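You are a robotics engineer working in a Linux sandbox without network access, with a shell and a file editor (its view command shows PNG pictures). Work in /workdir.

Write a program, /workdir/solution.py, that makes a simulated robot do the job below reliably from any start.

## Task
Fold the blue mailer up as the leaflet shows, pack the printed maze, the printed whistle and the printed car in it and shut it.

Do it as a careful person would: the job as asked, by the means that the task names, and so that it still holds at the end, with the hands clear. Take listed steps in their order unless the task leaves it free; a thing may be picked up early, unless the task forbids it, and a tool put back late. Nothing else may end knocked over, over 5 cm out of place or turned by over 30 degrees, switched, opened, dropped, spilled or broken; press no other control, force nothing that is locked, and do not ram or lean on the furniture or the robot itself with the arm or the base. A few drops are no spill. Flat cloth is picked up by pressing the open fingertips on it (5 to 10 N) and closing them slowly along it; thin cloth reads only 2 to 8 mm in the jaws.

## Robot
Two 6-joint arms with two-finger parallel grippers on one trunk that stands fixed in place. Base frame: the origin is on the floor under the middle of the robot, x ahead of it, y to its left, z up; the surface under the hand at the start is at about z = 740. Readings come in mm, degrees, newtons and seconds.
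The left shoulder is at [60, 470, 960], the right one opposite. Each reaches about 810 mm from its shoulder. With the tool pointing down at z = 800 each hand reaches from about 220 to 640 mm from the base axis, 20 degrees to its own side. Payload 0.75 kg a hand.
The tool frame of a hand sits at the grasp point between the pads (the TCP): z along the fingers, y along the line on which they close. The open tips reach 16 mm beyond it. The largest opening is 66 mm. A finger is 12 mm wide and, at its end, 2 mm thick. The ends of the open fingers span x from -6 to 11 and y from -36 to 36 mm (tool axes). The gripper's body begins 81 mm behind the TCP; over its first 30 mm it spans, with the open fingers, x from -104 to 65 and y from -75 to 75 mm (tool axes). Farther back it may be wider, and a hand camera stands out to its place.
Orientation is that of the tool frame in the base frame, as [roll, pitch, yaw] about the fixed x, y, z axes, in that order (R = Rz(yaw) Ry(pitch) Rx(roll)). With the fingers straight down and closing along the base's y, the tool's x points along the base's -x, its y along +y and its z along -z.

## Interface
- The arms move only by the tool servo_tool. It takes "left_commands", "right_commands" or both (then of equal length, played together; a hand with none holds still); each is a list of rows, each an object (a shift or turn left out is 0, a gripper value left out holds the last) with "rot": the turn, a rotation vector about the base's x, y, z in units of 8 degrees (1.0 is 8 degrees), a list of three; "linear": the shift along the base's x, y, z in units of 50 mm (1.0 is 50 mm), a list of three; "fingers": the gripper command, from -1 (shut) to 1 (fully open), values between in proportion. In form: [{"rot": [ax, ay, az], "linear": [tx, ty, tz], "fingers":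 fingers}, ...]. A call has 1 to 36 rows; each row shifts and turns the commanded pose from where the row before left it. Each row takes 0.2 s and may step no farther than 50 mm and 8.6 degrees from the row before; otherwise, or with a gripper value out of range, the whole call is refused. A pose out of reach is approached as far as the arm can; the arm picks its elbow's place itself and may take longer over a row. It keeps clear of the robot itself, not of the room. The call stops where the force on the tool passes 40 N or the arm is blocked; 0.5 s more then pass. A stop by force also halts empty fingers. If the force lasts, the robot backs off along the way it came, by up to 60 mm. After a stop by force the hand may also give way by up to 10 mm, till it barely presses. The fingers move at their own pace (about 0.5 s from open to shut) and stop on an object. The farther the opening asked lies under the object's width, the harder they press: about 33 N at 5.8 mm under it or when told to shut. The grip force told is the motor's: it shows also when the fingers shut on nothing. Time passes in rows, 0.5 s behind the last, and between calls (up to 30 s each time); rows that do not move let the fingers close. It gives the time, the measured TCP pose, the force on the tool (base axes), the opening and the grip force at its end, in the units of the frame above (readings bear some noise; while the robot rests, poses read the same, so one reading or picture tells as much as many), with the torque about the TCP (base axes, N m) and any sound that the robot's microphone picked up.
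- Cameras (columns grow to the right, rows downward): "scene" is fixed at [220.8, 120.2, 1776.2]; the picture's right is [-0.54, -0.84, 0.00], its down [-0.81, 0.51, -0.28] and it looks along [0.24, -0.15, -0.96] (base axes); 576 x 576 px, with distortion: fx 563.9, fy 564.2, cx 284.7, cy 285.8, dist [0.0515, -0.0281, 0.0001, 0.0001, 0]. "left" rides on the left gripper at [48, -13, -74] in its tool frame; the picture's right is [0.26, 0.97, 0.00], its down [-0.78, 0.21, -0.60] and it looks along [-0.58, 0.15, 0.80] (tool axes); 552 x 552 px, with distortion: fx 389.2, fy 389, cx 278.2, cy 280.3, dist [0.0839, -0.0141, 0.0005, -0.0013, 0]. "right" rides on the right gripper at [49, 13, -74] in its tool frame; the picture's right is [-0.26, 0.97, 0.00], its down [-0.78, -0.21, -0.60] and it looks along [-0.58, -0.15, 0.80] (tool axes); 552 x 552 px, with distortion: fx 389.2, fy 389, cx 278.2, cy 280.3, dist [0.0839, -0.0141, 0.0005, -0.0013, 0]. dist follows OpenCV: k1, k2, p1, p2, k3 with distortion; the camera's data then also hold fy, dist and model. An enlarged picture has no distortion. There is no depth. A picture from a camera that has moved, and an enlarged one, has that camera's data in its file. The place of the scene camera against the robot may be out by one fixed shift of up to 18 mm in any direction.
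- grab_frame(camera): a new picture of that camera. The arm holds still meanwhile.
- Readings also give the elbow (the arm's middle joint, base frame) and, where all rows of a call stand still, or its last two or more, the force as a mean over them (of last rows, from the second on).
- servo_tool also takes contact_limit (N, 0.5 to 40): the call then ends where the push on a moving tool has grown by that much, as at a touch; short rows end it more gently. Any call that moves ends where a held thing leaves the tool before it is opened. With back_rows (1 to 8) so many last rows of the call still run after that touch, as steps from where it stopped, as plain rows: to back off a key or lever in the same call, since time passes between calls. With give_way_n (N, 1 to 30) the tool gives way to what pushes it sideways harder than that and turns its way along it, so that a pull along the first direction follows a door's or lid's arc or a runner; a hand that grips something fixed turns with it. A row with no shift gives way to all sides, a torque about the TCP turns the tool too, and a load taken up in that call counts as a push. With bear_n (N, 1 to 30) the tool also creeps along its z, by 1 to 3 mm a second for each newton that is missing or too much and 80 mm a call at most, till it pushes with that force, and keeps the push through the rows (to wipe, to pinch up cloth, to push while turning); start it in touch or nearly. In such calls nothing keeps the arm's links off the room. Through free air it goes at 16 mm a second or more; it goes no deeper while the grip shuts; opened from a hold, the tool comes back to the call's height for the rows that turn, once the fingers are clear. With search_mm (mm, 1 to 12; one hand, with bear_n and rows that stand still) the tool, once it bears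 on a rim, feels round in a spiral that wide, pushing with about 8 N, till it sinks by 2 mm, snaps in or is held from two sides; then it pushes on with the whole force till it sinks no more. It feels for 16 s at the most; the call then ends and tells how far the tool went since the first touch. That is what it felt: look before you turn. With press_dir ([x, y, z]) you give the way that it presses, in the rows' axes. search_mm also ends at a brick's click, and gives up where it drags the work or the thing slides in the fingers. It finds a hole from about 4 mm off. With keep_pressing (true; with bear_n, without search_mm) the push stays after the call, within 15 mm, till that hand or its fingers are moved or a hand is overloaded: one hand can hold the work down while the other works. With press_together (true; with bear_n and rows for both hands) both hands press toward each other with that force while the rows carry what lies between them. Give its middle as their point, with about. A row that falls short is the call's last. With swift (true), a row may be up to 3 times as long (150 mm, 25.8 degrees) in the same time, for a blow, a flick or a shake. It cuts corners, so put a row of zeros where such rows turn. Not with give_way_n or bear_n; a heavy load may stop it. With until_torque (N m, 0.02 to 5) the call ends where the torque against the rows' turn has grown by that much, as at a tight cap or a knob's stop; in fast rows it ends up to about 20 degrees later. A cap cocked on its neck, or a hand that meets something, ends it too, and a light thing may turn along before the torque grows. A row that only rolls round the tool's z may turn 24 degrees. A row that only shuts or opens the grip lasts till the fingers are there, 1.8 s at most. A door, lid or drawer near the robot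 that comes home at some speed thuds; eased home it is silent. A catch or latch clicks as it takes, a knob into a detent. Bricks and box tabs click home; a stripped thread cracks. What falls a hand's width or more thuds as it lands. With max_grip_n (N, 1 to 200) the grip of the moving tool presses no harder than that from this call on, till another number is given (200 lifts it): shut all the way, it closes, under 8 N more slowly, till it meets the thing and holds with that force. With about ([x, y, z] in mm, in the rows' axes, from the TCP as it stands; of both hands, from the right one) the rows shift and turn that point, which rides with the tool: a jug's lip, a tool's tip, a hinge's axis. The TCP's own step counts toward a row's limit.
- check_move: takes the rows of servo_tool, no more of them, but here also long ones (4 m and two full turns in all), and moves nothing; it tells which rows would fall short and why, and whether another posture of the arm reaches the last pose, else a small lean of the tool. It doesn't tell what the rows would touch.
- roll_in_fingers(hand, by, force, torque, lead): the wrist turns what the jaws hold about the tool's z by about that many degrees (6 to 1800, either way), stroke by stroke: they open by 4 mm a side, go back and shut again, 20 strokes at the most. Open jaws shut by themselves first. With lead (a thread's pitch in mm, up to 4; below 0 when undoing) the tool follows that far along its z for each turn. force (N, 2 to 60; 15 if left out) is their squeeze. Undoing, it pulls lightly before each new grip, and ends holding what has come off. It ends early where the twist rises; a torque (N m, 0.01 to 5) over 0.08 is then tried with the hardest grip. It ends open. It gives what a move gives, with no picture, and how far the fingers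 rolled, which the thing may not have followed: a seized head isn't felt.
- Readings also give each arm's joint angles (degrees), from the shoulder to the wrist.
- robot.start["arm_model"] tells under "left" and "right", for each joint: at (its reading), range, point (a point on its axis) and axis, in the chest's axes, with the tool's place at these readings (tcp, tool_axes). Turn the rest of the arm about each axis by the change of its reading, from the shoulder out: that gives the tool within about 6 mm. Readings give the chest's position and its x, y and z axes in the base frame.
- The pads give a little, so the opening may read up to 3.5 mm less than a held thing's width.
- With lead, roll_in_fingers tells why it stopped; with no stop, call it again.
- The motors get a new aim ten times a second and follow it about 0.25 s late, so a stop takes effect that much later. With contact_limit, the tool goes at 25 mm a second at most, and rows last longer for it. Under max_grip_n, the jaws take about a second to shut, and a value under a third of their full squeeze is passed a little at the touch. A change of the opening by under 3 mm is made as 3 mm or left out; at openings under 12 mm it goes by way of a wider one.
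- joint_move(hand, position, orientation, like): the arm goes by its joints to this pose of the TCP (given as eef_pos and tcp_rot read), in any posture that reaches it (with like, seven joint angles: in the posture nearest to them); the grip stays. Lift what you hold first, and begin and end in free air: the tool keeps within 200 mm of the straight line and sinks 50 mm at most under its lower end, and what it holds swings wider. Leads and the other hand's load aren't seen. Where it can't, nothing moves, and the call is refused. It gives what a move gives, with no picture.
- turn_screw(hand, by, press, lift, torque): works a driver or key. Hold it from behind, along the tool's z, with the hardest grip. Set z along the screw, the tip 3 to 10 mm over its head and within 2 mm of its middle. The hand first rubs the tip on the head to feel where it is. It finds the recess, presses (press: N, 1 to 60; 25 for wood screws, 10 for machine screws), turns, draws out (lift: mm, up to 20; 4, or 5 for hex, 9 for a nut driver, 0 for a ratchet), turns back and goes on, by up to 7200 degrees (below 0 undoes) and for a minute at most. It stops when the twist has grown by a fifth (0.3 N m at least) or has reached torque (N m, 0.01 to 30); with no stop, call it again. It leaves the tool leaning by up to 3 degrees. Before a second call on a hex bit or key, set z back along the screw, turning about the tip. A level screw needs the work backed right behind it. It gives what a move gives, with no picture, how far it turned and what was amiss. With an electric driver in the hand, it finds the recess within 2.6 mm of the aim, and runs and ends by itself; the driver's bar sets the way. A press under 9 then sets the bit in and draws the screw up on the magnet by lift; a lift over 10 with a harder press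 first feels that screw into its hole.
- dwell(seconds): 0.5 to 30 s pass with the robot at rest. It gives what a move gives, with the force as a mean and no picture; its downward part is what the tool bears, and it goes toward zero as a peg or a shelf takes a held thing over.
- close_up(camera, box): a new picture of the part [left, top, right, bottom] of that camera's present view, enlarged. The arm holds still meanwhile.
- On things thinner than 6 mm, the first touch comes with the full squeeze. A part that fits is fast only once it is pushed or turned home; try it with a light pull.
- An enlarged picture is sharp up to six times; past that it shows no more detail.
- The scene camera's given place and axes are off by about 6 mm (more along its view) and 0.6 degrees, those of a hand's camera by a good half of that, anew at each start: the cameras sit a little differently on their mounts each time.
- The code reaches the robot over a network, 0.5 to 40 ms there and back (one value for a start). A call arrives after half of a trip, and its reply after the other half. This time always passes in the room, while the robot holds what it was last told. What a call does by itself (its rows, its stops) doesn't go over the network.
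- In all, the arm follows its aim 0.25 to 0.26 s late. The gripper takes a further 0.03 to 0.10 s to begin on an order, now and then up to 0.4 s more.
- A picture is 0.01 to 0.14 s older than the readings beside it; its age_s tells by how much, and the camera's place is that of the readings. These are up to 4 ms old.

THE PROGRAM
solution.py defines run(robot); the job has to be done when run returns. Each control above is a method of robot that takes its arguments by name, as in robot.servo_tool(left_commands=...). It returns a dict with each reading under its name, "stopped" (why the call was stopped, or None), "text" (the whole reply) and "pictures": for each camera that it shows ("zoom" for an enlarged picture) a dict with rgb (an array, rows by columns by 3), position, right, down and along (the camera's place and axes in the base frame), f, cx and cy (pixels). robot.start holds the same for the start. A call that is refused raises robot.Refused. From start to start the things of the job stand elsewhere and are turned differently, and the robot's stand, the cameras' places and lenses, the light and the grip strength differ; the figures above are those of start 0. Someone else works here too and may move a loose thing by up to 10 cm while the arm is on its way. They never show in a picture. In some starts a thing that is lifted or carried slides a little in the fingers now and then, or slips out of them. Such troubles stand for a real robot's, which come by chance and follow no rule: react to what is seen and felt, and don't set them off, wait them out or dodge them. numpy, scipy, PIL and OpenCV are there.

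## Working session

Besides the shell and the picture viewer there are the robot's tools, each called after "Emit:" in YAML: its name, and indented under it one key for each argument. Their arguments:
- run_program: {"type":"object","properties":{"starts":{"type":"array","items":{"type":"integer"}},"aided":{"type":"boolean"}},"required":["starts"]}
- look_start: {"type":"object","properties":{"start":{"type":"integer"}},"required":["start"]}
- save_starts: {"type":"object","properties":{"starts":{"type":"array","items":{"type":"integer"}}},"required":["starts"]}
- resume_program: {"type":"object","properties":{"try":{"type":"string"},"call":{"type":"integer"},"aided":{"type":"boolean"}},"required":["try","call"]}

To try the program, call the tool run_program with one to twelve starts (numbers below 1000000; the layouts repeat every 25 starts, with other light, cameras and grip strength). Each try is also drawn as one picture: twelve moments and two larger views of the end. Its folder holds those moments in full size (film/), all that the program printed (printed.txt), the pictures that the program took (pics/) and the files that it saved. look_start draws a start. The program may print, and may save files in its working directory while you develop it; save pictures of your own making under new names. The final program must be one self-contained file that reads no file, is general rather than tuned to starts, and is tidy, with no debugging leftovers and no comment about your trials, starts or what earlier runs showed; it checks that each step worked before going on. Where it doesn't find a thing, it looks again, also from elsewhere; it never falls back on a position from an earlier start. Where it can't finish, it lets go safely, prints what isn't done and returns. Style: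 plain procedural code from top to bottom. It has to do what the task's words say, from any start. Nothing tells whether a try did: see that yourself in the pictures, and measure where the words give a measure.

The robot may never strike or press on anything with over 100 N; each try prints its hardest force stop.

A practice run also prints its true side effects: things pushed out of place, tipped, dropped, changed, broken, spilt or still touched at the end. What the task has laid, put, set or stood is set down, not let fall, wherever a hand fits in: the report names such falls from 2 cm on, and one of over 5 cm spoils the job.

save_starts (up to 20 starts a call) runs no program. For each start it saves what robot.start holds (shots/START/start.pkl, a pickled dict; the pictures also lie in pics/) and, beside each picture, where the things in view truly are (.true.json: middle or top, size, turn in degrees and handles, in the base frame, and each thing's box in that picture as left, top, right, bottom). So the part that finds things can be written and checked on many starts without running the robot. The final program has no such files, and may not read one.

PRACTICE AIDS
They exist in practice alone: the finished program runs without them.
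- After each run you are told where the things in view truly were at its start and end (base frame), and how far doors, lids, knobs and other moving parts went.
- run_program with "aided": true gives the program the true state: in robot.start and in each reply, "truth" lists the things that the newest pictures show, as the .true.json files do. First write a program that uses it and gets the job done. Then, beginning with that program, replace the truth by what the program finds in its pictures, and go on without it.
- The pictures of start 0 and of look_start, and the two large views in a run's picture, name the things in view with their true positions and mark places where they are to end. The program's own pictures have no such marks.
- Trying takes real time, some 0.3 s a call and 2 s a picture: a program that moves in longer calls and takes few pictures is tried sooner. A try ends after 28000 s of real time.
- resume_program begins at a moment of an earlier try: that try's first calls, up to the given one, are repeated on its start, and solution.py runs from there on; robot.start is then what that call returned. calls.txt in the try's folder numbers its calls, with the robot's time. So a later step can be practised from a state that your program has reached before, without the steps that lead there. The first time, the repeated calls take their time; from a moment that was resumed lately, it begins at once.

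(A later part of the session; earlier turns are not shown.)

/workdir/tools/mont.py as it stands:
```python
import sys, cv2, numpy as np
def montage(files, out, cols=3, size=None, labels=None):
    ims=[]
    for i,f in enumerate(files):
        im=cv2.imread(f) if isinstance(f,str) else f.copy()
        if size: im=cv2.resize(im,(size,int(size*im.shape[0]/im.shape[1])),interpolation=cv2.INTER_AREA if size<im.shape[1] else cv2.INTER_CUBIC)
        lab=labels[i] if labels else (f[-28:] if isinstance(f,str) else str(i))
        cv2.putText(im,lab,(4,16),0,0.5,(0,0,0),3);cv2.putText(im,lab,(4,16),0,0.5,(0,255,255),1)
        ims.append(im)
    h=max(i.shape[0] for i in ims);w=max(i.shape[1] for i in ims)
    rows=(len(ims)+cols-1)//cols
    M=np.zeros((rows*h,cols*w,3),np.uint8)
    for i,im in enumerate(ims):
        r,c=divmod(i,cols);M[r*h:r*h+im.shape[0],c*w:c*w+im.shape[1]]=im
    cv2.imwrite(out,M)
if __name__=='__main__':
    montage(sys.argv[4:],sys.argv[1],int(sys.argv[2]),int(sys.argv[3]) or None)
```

View /workdir/view/a.png

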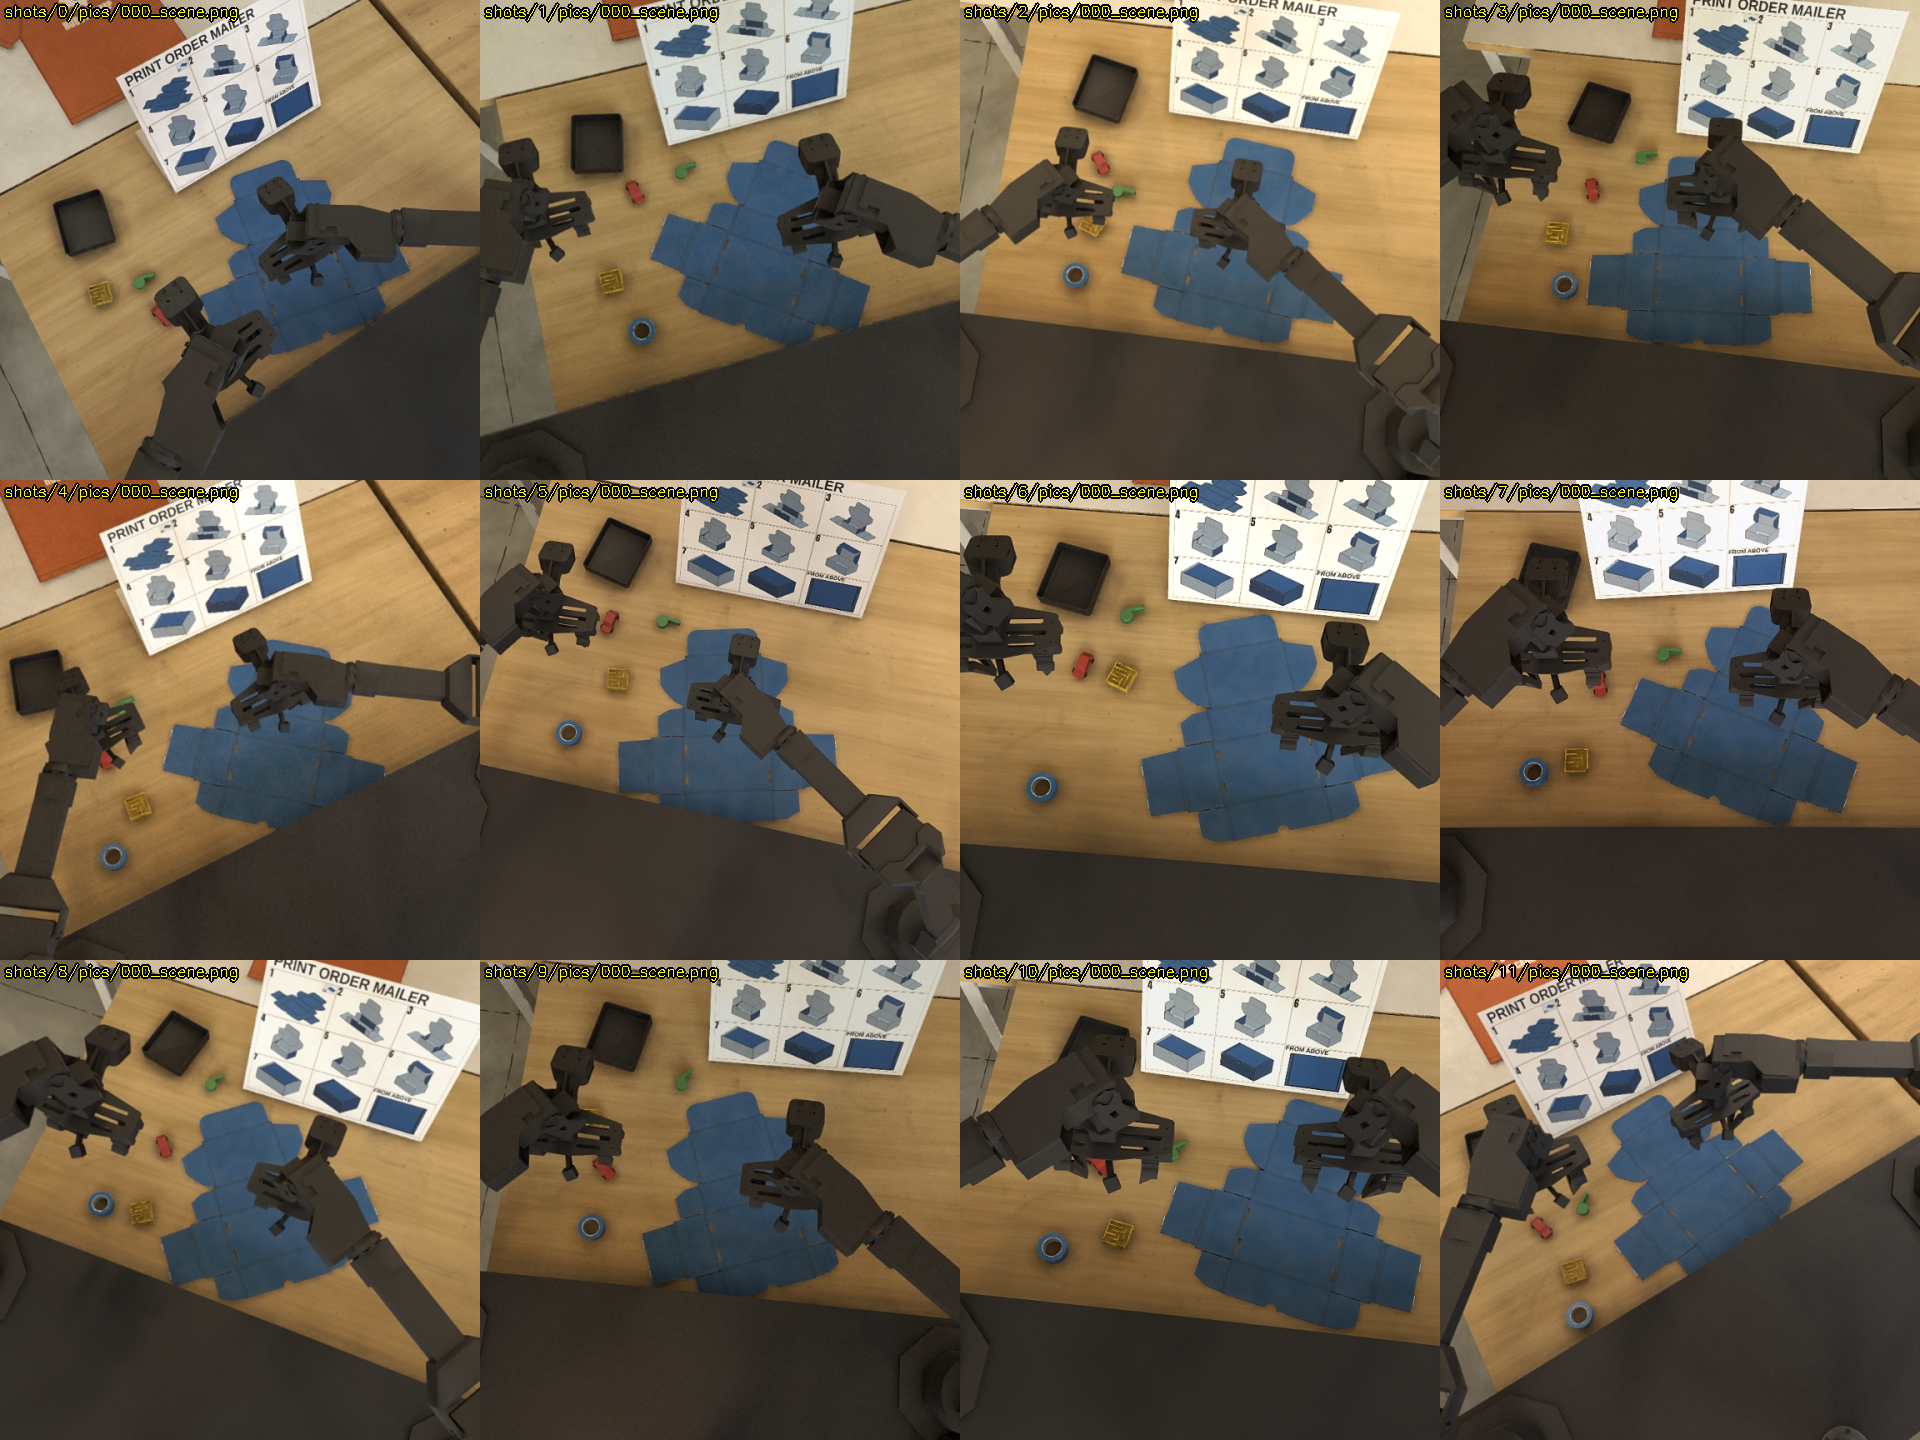

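View /workdir/view/b.png

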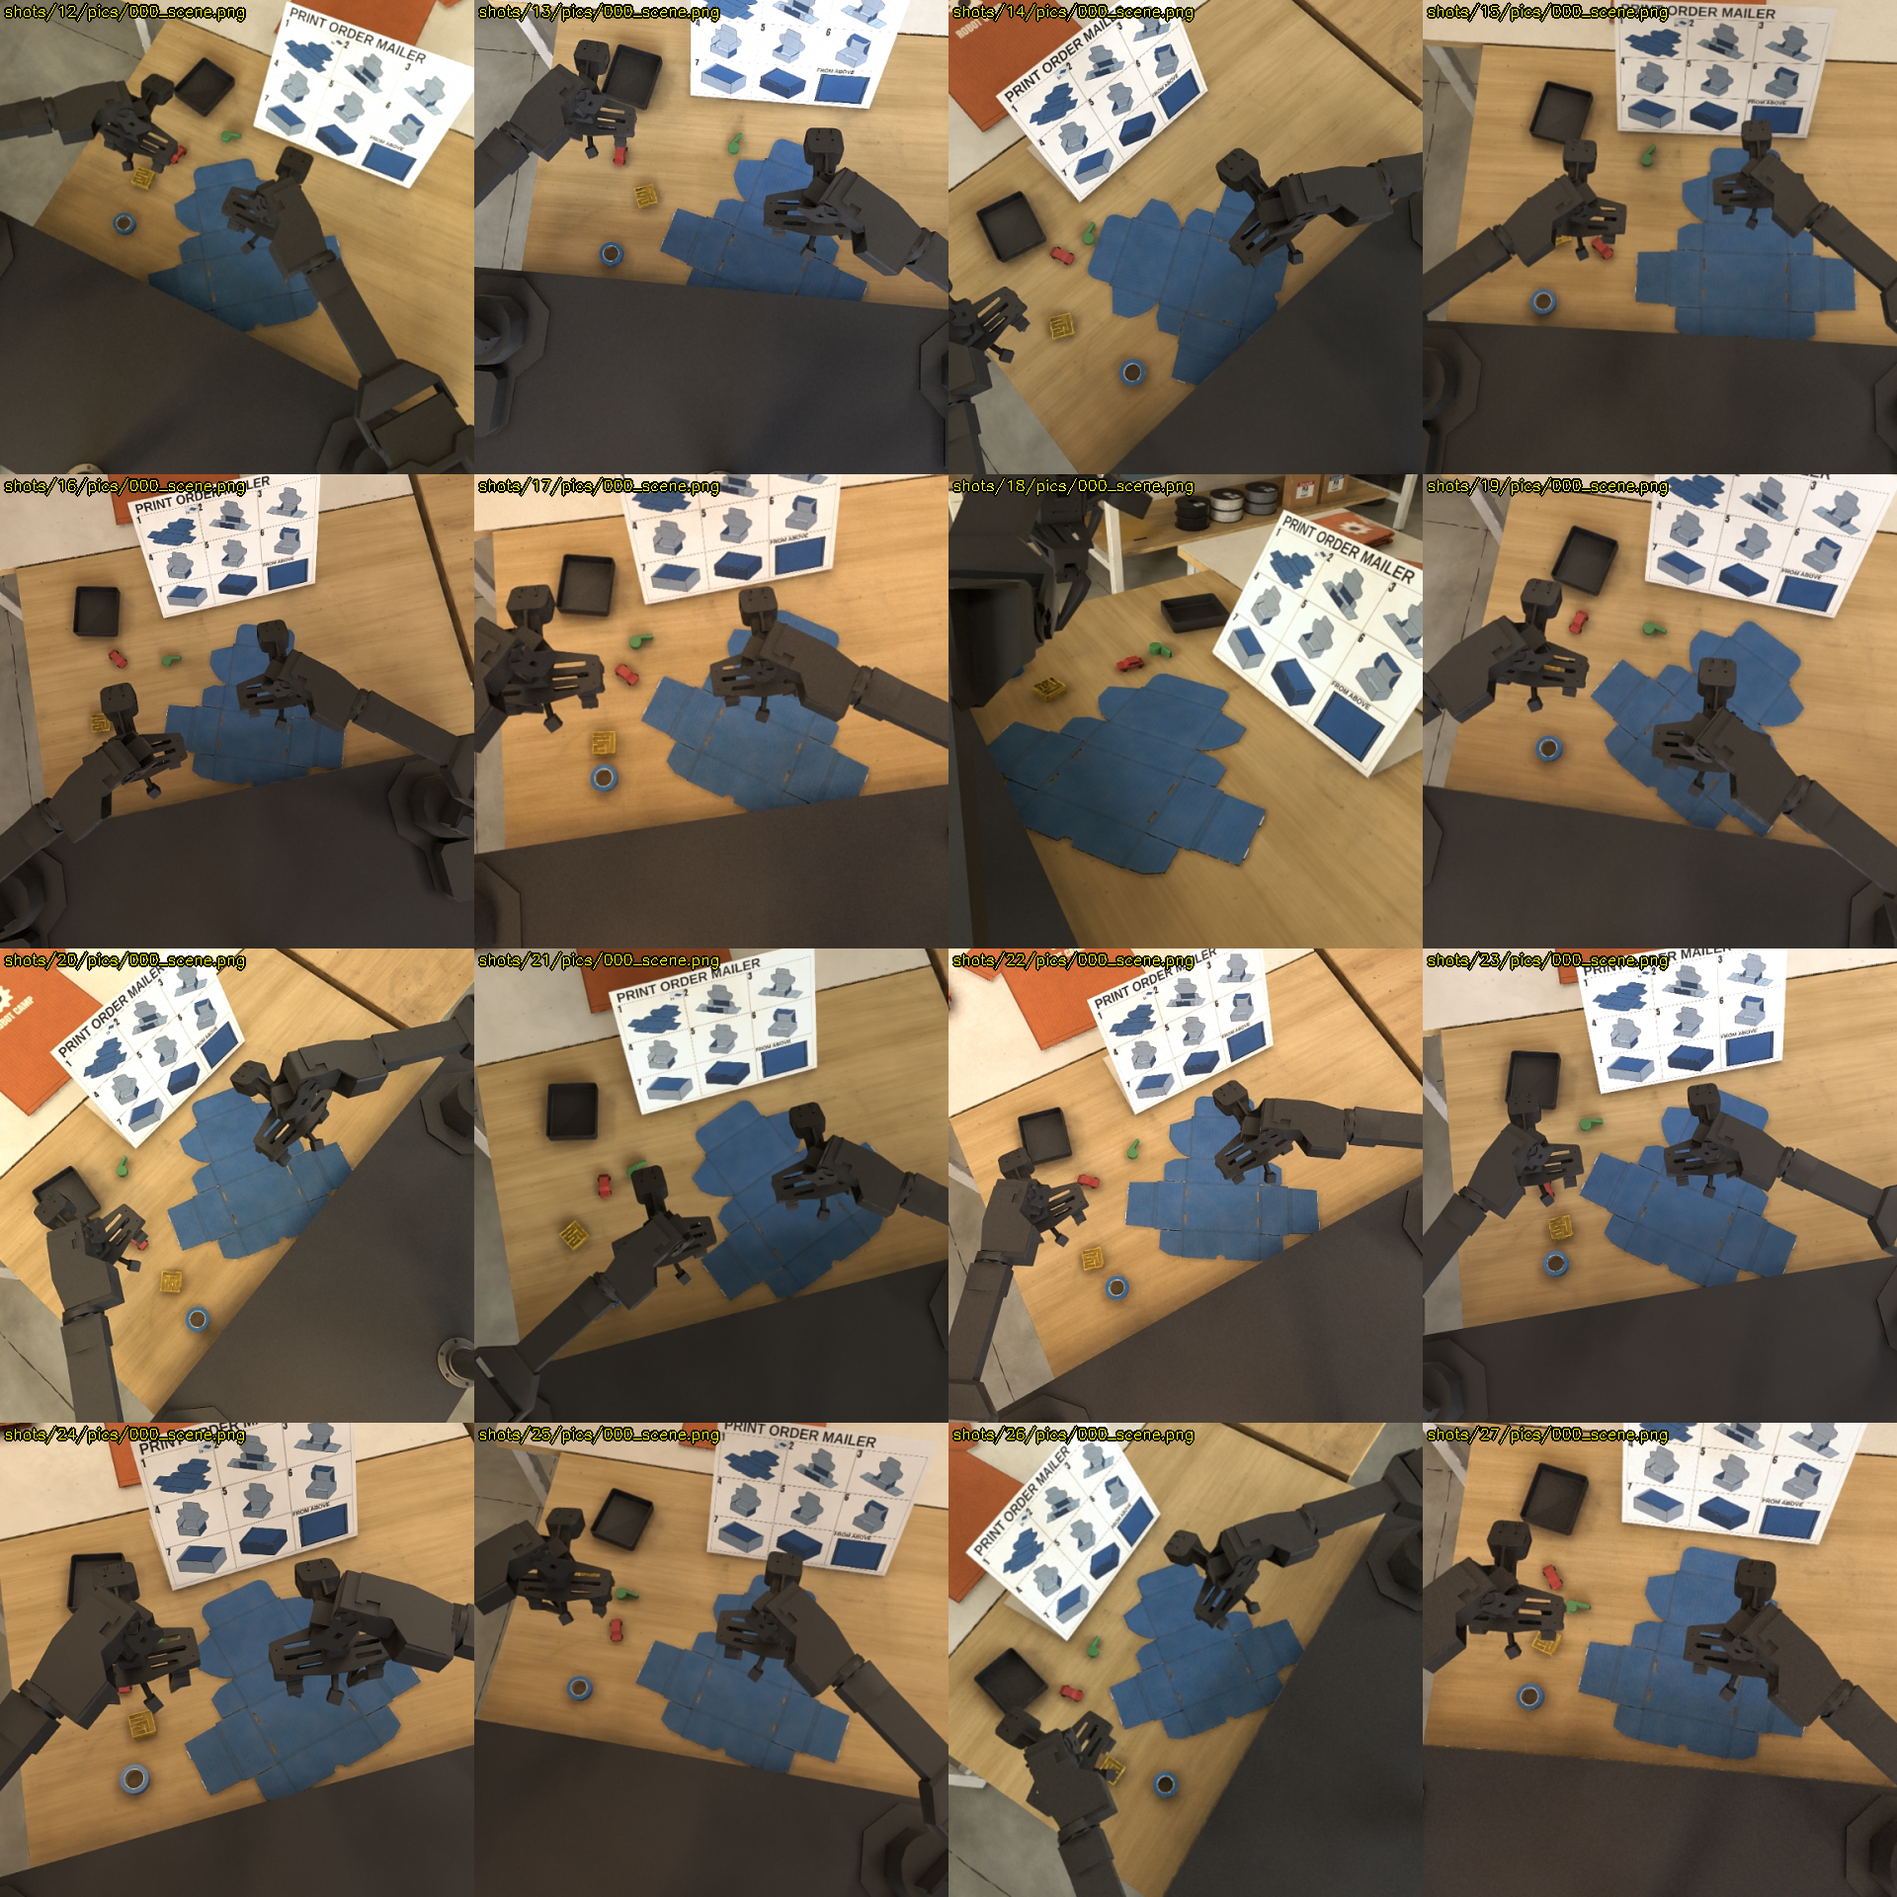

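```bash
cd /workdir; cat > solution.py <<'E'
import numpy as np, json, cv2
def run(robot):
    s=robot.start
    print(s.keys())
    def mv(l,r):
        n=int(np.ceil(max(np.linalg.norm(l),np.linalg.norm(r))/45))
        return robot.servo_tool(left_commands=[{'linear':list(np.array(l)/n/50)}]*n,right_commands=[{'linear':list(np.array(r)/n/50)}]*n)
    o=mv(np.array([300,450,1050])-s['left_eef_pos'],np.array([300,-480,1050])-s['right_eef_pos'])
    print(o['text']); print(list(o['pictures']))
    o=robot.grab_frame(camera='scene')
    print(o['text'])
    print(json.dumps(o.get('truth'),indent=0).replace('\n',''))
    for b in ([130,0,400,240],[140,60,260,180],[200,20,320,140],[280,0,400,120],[160,120,280,240],[230,80,350,200],[280,50,400,170]):
        o=robot.close_up(camera='scene',box=b)
    print(o['text'], {k:v for k,v in o['pictures']['zoom'].items() if k!='rgb'}, o['pictures']['zoom']['rgb'].shape)
    for b in ([220,170,500,450],[230,300,360,430],[370,250,500,380],[250,180,400,330],[310,320,440,450],[90,310,210,410]):
        o=robot.close_up(camera='scene',box=b)
E
```

```text
(no output)
```

Emit:
run_program:
  starts: [0]
  aided: true

```text
start 0: the program ran to its end; ended at 3 s after 15 calls; force stops 0; side effects: none; picture: runs/003_start0/film.png
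truly, at the start (base frame, mm): blue mailer middle [324.0, -118.0, 741.0], turned -102.0 degrees; printed maze middle [542.0, 275.0, 748.0], turned 166.0 degrees; blue mailer inside top [328.0, -119.0, 743.0], turned -102.0 degrees; printed whistle middle [515.0, 180.0, 748.0], turned -104.0 degrees; printed car middle [430.0, 184.0, 749.0], turned -164.0 degrees; blue mailer left outer wall middle [350.0, 5.0, 741.0], turned to -0.0 degrees (shut 90.0, open 0.0); blue mailer back wall middle [413.0, -137.0, 741.0], turned to -0.0 degrees (shut 90.0, open 0.0); blue mailer left back ear middle [436.0, -24.0, 741.0], turned to 0.0 degrees (shut 90.0, open 0.0); blue mailer front wall middle [234.0, -99.0, 741.0], turned to 0.0 degrees (shut 90.0, open 0.0); blue mailer left wall top middle [358.0, 40.0, 741.0], turned to 0.0 degrees (shut 90.0, open 0.0); blue mailer left front ear middle [260.0, 14.0, 741.0], turned to -0.0 degrees (shut 90.0, open 0.0); blue mailer left inner wall middle [365.0, 75.0, 741.0], turned to 0.0 degrees (shut 90.0, open 0.0); blue mailer right outer wall middle [297.0, -241.0, 741.0], turned to -0.0 degrees (shut 90.0, open 0.0); blue mailer lid middle [501.0, -156.0, 741.0], turned to -0.0 degrees (shut 90.0, open 0.0); blue mailer right back ear middle [387.0, -251.0, 741.0], turned to 0.0 degrees (shut 90.0, open 0.0); blue mailer left lid wing middle [524.0, -53.0, 741.0], turned to 0.0 degrees (shut 90.0, open 0.0)
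truly, at the end (base frame, mm): blue mailer middle [324.0, -118.0, 741.0], turned -102.0 degrees; printed maze middle [542.0, 275.0, 748.0], turned 166.0 degrees; blue mailer inside top [328.0, -119.0, 743.0], turned -102.0 degrees; printed whistle middle [515.0, 180.0, 748.0], turned -104.0 degrees; printed car middle [430.0, 184.0, 749.0], turned -164.0 degrees; blue mailer right inner wall middle [282.0, -311.0, 741.0], turned to 0.0 degrees (shut 90.0, open 0.0); transfer tape middle [285.0, 230.0, 750.0], turned -99.0 degrees; blue mailer right wall top middle [290.0, -276.0, 741.0], turned to 0.0 degrees (shut 90.0, open 0.0); blue mailer right outer wall middle [297.0, -241.0, 741.0], turned to -0.0 degrees (shut 90.0, open 0.0); blue mailer right back ear middle [387.0, -251.0, 741.0], turned to 0.0 degrees (shut 90.0, open 0.0); blue mailer right lid wing middle [479.0, -260.0, 741.0], turned to 0.0 degrees (shut 90.0, open 0.0); blue mailer right front ear middle [211.0, -213.0, 741.0], turned to -0.0 degrees (shut 90.0, open 0.0)
truly, parts that move: blue mailer left outer wall turns from 90 (shut) to 0 (open) degrees: -0 at the start, -0 to -0 on the way, -0 at the end; blue mailer back wall turns from 90 (shut) to 0 (open) degrees: -0 at the start, -0 to -0 on the way, -0 at the end; blue mailer left back ear turns from 90 (shut) to 0 (open) degrees: 0 at the start, 0 to 0 on the way, 0 at the end; blue mailer front wall turns from 90 (shut) to 0 (open) degrees: 0 at the start, 0 to 0 on the way, 0 at the end; blue mailer left wall top turns from 90 (shut) to 0 (open) degrees: 0 at the start, 0 to 0 on the way, 0 at the end; blue mailer left front ear turns from 90 (shut) to 0 (open) degrees: -0 at the start, -0 to -0 on the way, -0 at the end; blue mailer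 left inner wall turns from 90 (shut) to 0 (open) degrees: 0 at the start, 0 to 0 on the way, 0 at the end; blue mailer right outer wall turns from 90 (shut) to 0 (open) degrees: -0 at the start, -0 to -0 on the way, -0 at the end
0.9]
left joints allow a turn about the tool's z of: [180.0, -170.0]
right joints allow a turn about the tool's z of: [170.0, -170.0]
chest position: [-0.2, 0.1, 959.9]
chest axes: [[1.0, 0.0, 0.0], [0.0, 1.0, 0.0], [0.0, 0.0, 1.0]]
[]
taken
[{"name": "blue mailer","centre": [324.0,-118.0,741.0],"size": [186.0,118.0,3.0],"yaw": -102.0,"tilt": 0,"foot_top_z": [740.0,743.0]},{"name": "printed maze","centre": [542.0,275.0,748.0],"size": [44.0,44.0,17.0],"yaw": 166.0,"tilt": 0,"foot_top_z": [740.0,757.0]},{"name": "blue mailer inside","top": [328.0,-119.0,743.0],"size": [142.0,91.0],"yaw": -102.0},{"name": "printed whistle","centre": [515.0,180.0,748.0],"size": [51.0,26.0,17.0],"yaw": -104.0,"tilt": 0,"foot_top_z": [740.0,757.0]},{"name": "printed car","centre": [430.0,184.0,749.0],"size": [52.0,28.0,18.0],"yaw": -164.0,"tilt": 0,"foot_top_z": [740.0,758.0]},{"name": "blue mailer right inner wall","centre": [282.0,-311.0,741.0],"handles": [[277.0,-335.0,741.0]],"moves": "turns","axis": [-0.98,0.21,0.0],"pivot": [289.0,-280.0,741.0],"now": 0.0,"shut_open": [90.0,0.0]},{"name": "blue mailer right wall top","centre": [290.0,-276.0,741.0],"moves": "turns","axis": [-0.98,0.21,0.0],"pivot": [290.0,-273.0,741.0],"now": 0.0,"shut_open": [90.0,0.0]},{"name": "transfer tape","centre": [285.0,230.0,750.0],"size": [52.0,49.0,20.0],"yaw": -99.0,"tilt": 0,"foot_top_z": [740.0,760.0]},{"name": "blue mailer right outer wall","centre": [297.0,-241.0,741.0],"moves": "turns","axis": [-0.98,0.21,0.0],"pivot": [304.0,-209.0,741.0],"now": -0.0,"shut_open": [90.0,0.0]},{"name":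 "blue mailer right back ear","centre": [387.0,-251.0,741.0],"handles": [[379.0,-270.0,741.0]],"moves": "turns","axis": [-0.98,0.21,0.0],"pivot": [395.0,-225.0,741.0],"now": 0.0,"shut_open": [90.0,0.0]},{"name": "blue mailer right lid wing","centre": [479.0,-260.0,741.0],"handles": [[486.0,-286.0,741.0]],"moves": "turns","axis": [-0.98,0.21,0.0],"pivot": [482.0,-236.0,741.0],"now": 0.0,"shut_open": [90.0,0.0]},{"name": "blue mailer right front ear","centre": [211.0,-213.0,741.0],"handles": [[211.0,-234.0,741.0]],"moves": "turns","axis": [-0.98,0.21,0.0],"pivot": [215.0,-187.0,741.0],"now": -0.0,"shut_open": [90.0,0.0]}]
4.82 times; it has an f, cx and cy of its own {'position': array([ 220.8,  120.2, 1776.2]), 'right': array([-0.5358, -0.8444,  0.    ]), 'down': array([-0.8098,  0.5138, -0.2832]), 'along': array([ 0.2391, -0.1517, -0.9591]), 'f': 2716.9, 'cx': 22.7, 'cy': 1128.9, 'age_s': 0.042} (576, 576, 3)
```

```bash
cd /workdir; ls -R runs | head -80; cat runs/003_start0/calls.txt; head -c 1500 runs/003_start0/printed.txt; python3 tools/mont.py view/a.png 3 0 $(ls runs/003_start0/pics/*zoom*.png | head -7)
```

```text
runs:
003_start0

runs/003_start0:
calls.txt
film
film.png
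pics
printed.txt
solution.py

runs/003_start0/film:
00_0s.png
01_0s.png
02_0s.png
03_3s.png
04_3s.png
05_3s.png
06_3s.png
07_3s.png
08_3s.png
09_3s.png
10_3s.png
11_3s.png

runs/003_start0/pics:
000_left.json
000_left.png
000_right.json
000_right.png
000_scene.json
000_scene.png
002_scene.json
002_scene.png
003_zoom.json
003_zoom.png
004_zoom.json
004_zoom.png
005_zoom.json
005_zoom.png
006_zoom.json
006_zoom.png
007_zoom.json
007_zoom.png
008_zoom.json
008_zoom.png
009_zoom.json
009_zoom.png
010_zoom.json
010_zoom.png
011_zoom.json
011_zoom.png
012_zoom.json
012_zoom.png
013_zoom.json
013_zoom.png
014_zoom.json
014_zoom.png
015_zoom.json
015_zoom.png
1 2.5 s servo_tool
2 2.6 s grab_frame
3 2.6 s close_up
4 2.6 s close_up
5 2.7 s close_up
6 2.7 s close_up
7 2.7 s close_up
8 2.8 s close_up
9 2.8 s close_up
10 2.8 s close_up
11 2.9 s close_up
12 2.9 s close_up
13 2.9 s close_up
14 3.0 s close_up
15 3.0 s close_up
dict_keys(['stopped', 'text', 'clock', 'left_eef_pos', 'left_tcp_rot', 'left_ft_force', 'left_moment', 'left_width', 'left_gripper_force', 'left_joint angles', 'left_elbow', 'right_eef_pos', 'right_tcp_rot', 'right_ft_force', 'right_moment', 'right_width', 'right_gripper_force', 'right_joint angles', 'right_elbow', 'chest position', 'chest axes', 'truth', 'pictures', 'arm_model'])
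clock: 2.5
left_eef_pos: [300.6, 449.4, 1052.3]
left_tcp_rot: [-179.9, -1.2, 179.9]
left_ft_force: [7.4, -0.5, 3.6]
left_moment: [0.02, 0.27, -0.02]
left_width: 66.0
left_gripper_force: 0.1
left_joint angles: [4.7, -21.4, 0.0, 113.2, 0.2, 89.5, 4.6]
left_elbow: [6.1, 474.1, 1260.8]
right_eef_pos: [302.7, -477.4, 1052.9]
right_tcp_rot: [179.6, -1.0, -179.8]
right_ft_force: [3.7, 0.0, -0.2]
right_moment: [-0.06, -0.19, 0.02]
right_width: 66.0
right_gripper_force: 0.1
right_joint angles: [-2.0, -21.3, 0.0, 112.9, 0.4, 89.4, -2.3]
right_elbow: [6.8, -468.1, 1260.9]
left joints allow a turn about the tool's z of: [180.0, -170.0]
right joints allow a turn about the tool's z of: [170.0, -170.0]
chest position: [-0.2, 0.1, 959.9]
chest axes: [[1.0, 0.0, 0.0], [0.0, 1.0, 0.0], [0.0, 0.0, 1.0]]
[]
taken
[{"name": "blue mailer","centre": [324.0,-118.0,741.0],"size": [186.0,118.0,3.0],"yaw": -102.0,"tilt": 0,"foot_top_z": [740.0,743.0]},{"name": "printed maze","centre": [542.0,275.0,748.0],"size": [44.0,44.0,17.0],"yaw": 166.0,"tilt": 0,"foot_top_z": [740.0,757.0]},{"name": "blue mailer inside","top": [328.0,-1
```

View /workdir/view/a.png

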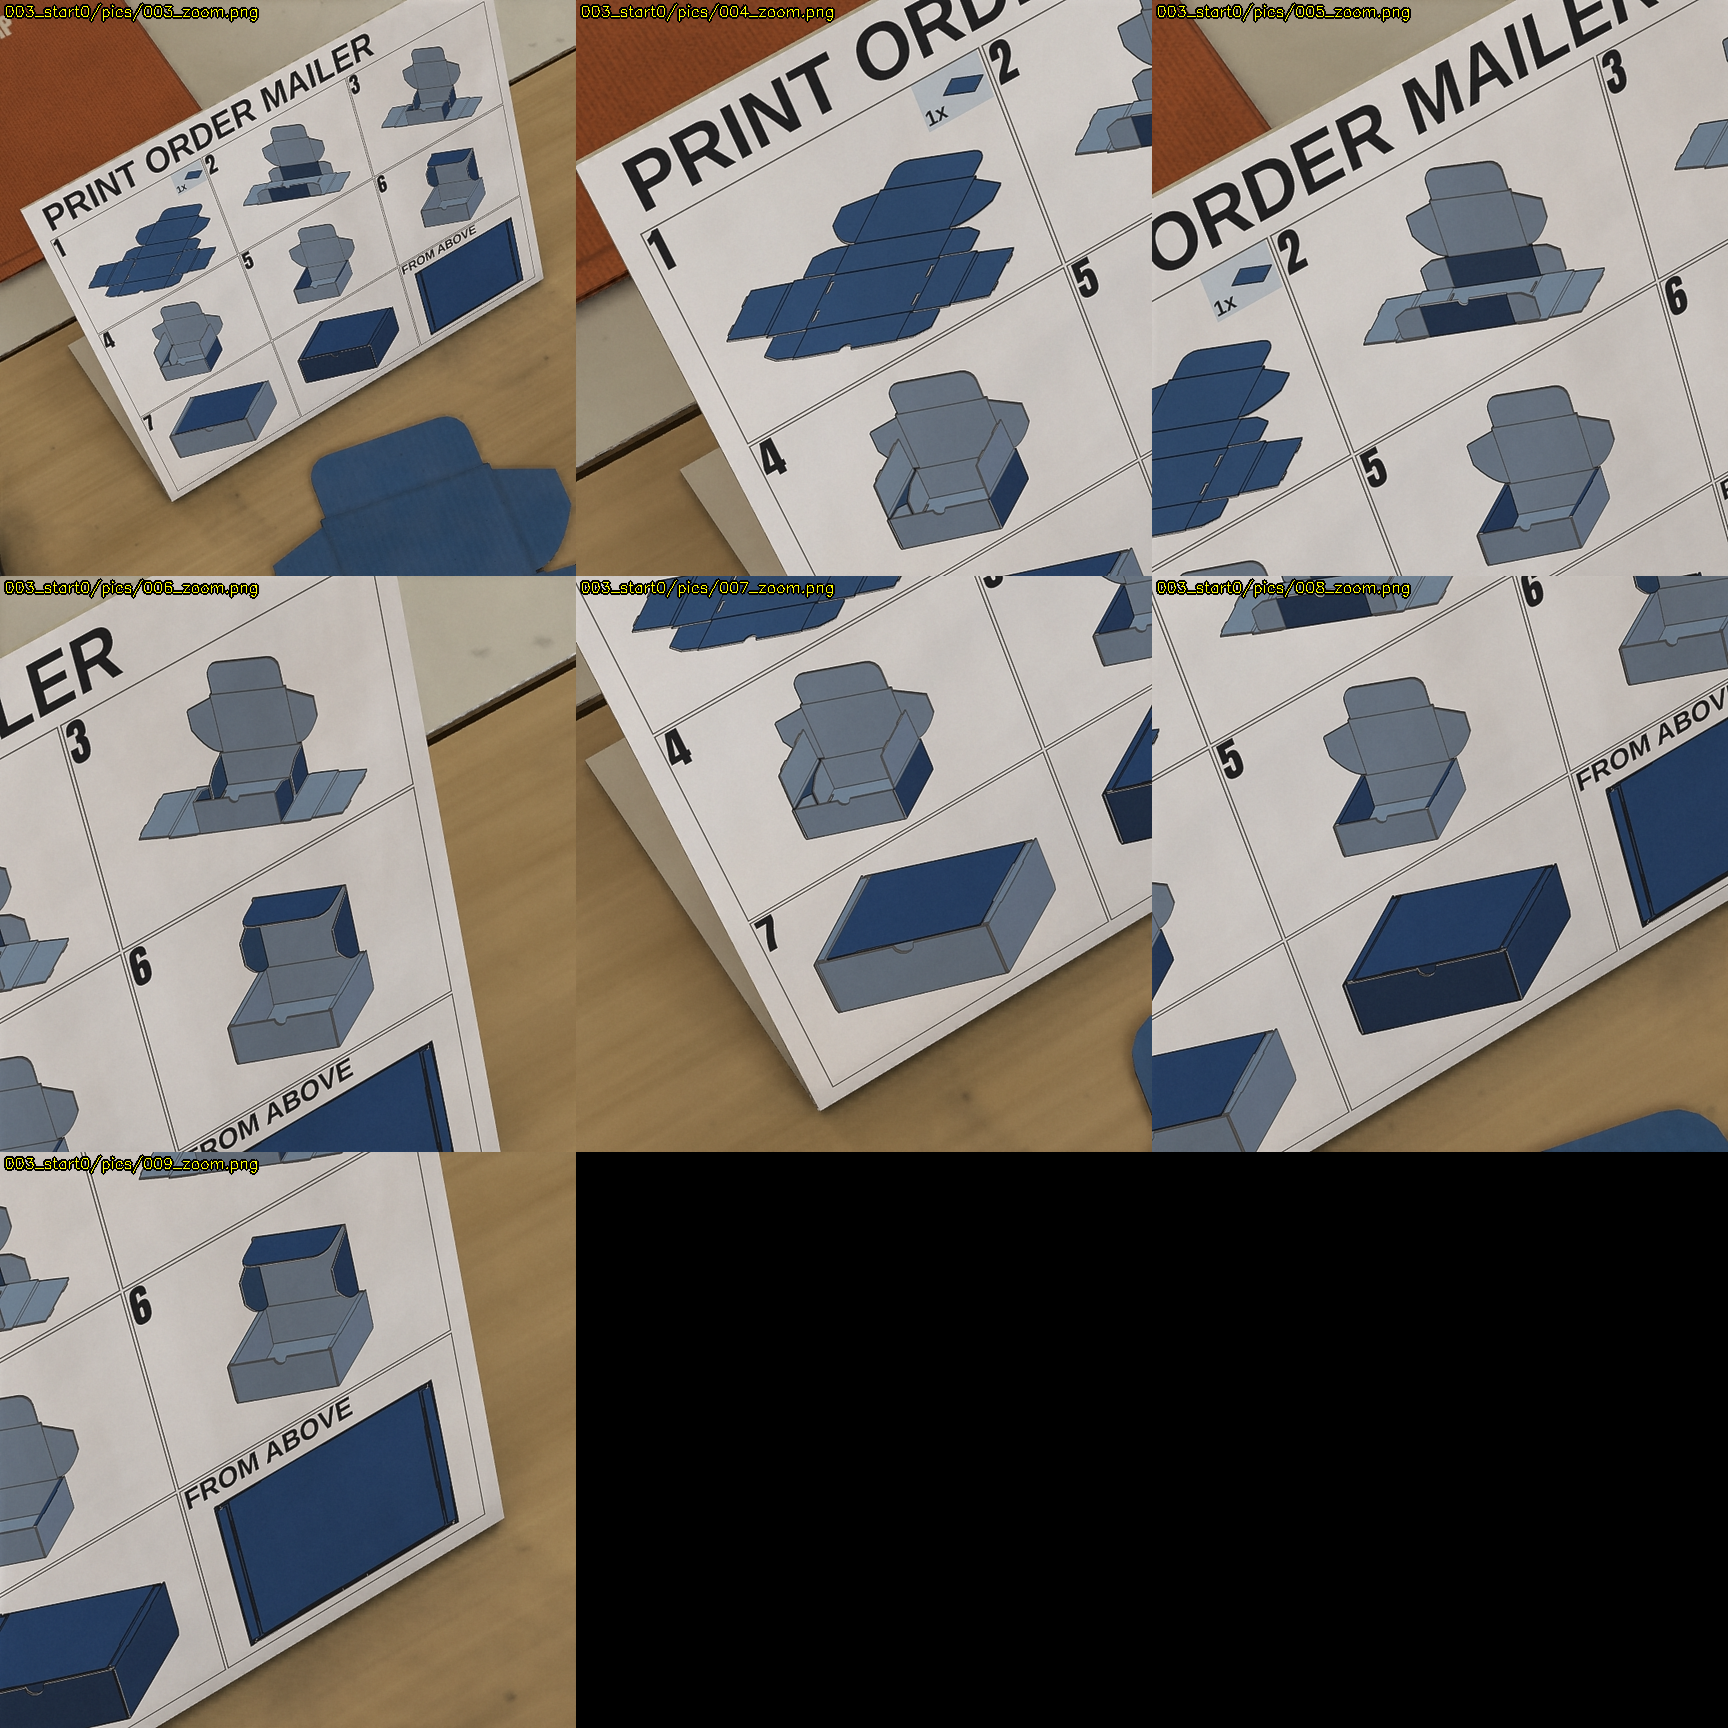

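```bash
cd /workdir; python3 tools/mont.py view/a.png 3 0 $(ls runs/003_start0/pics/*zoom*.png | tail -6)
```

```text
(no output)
```

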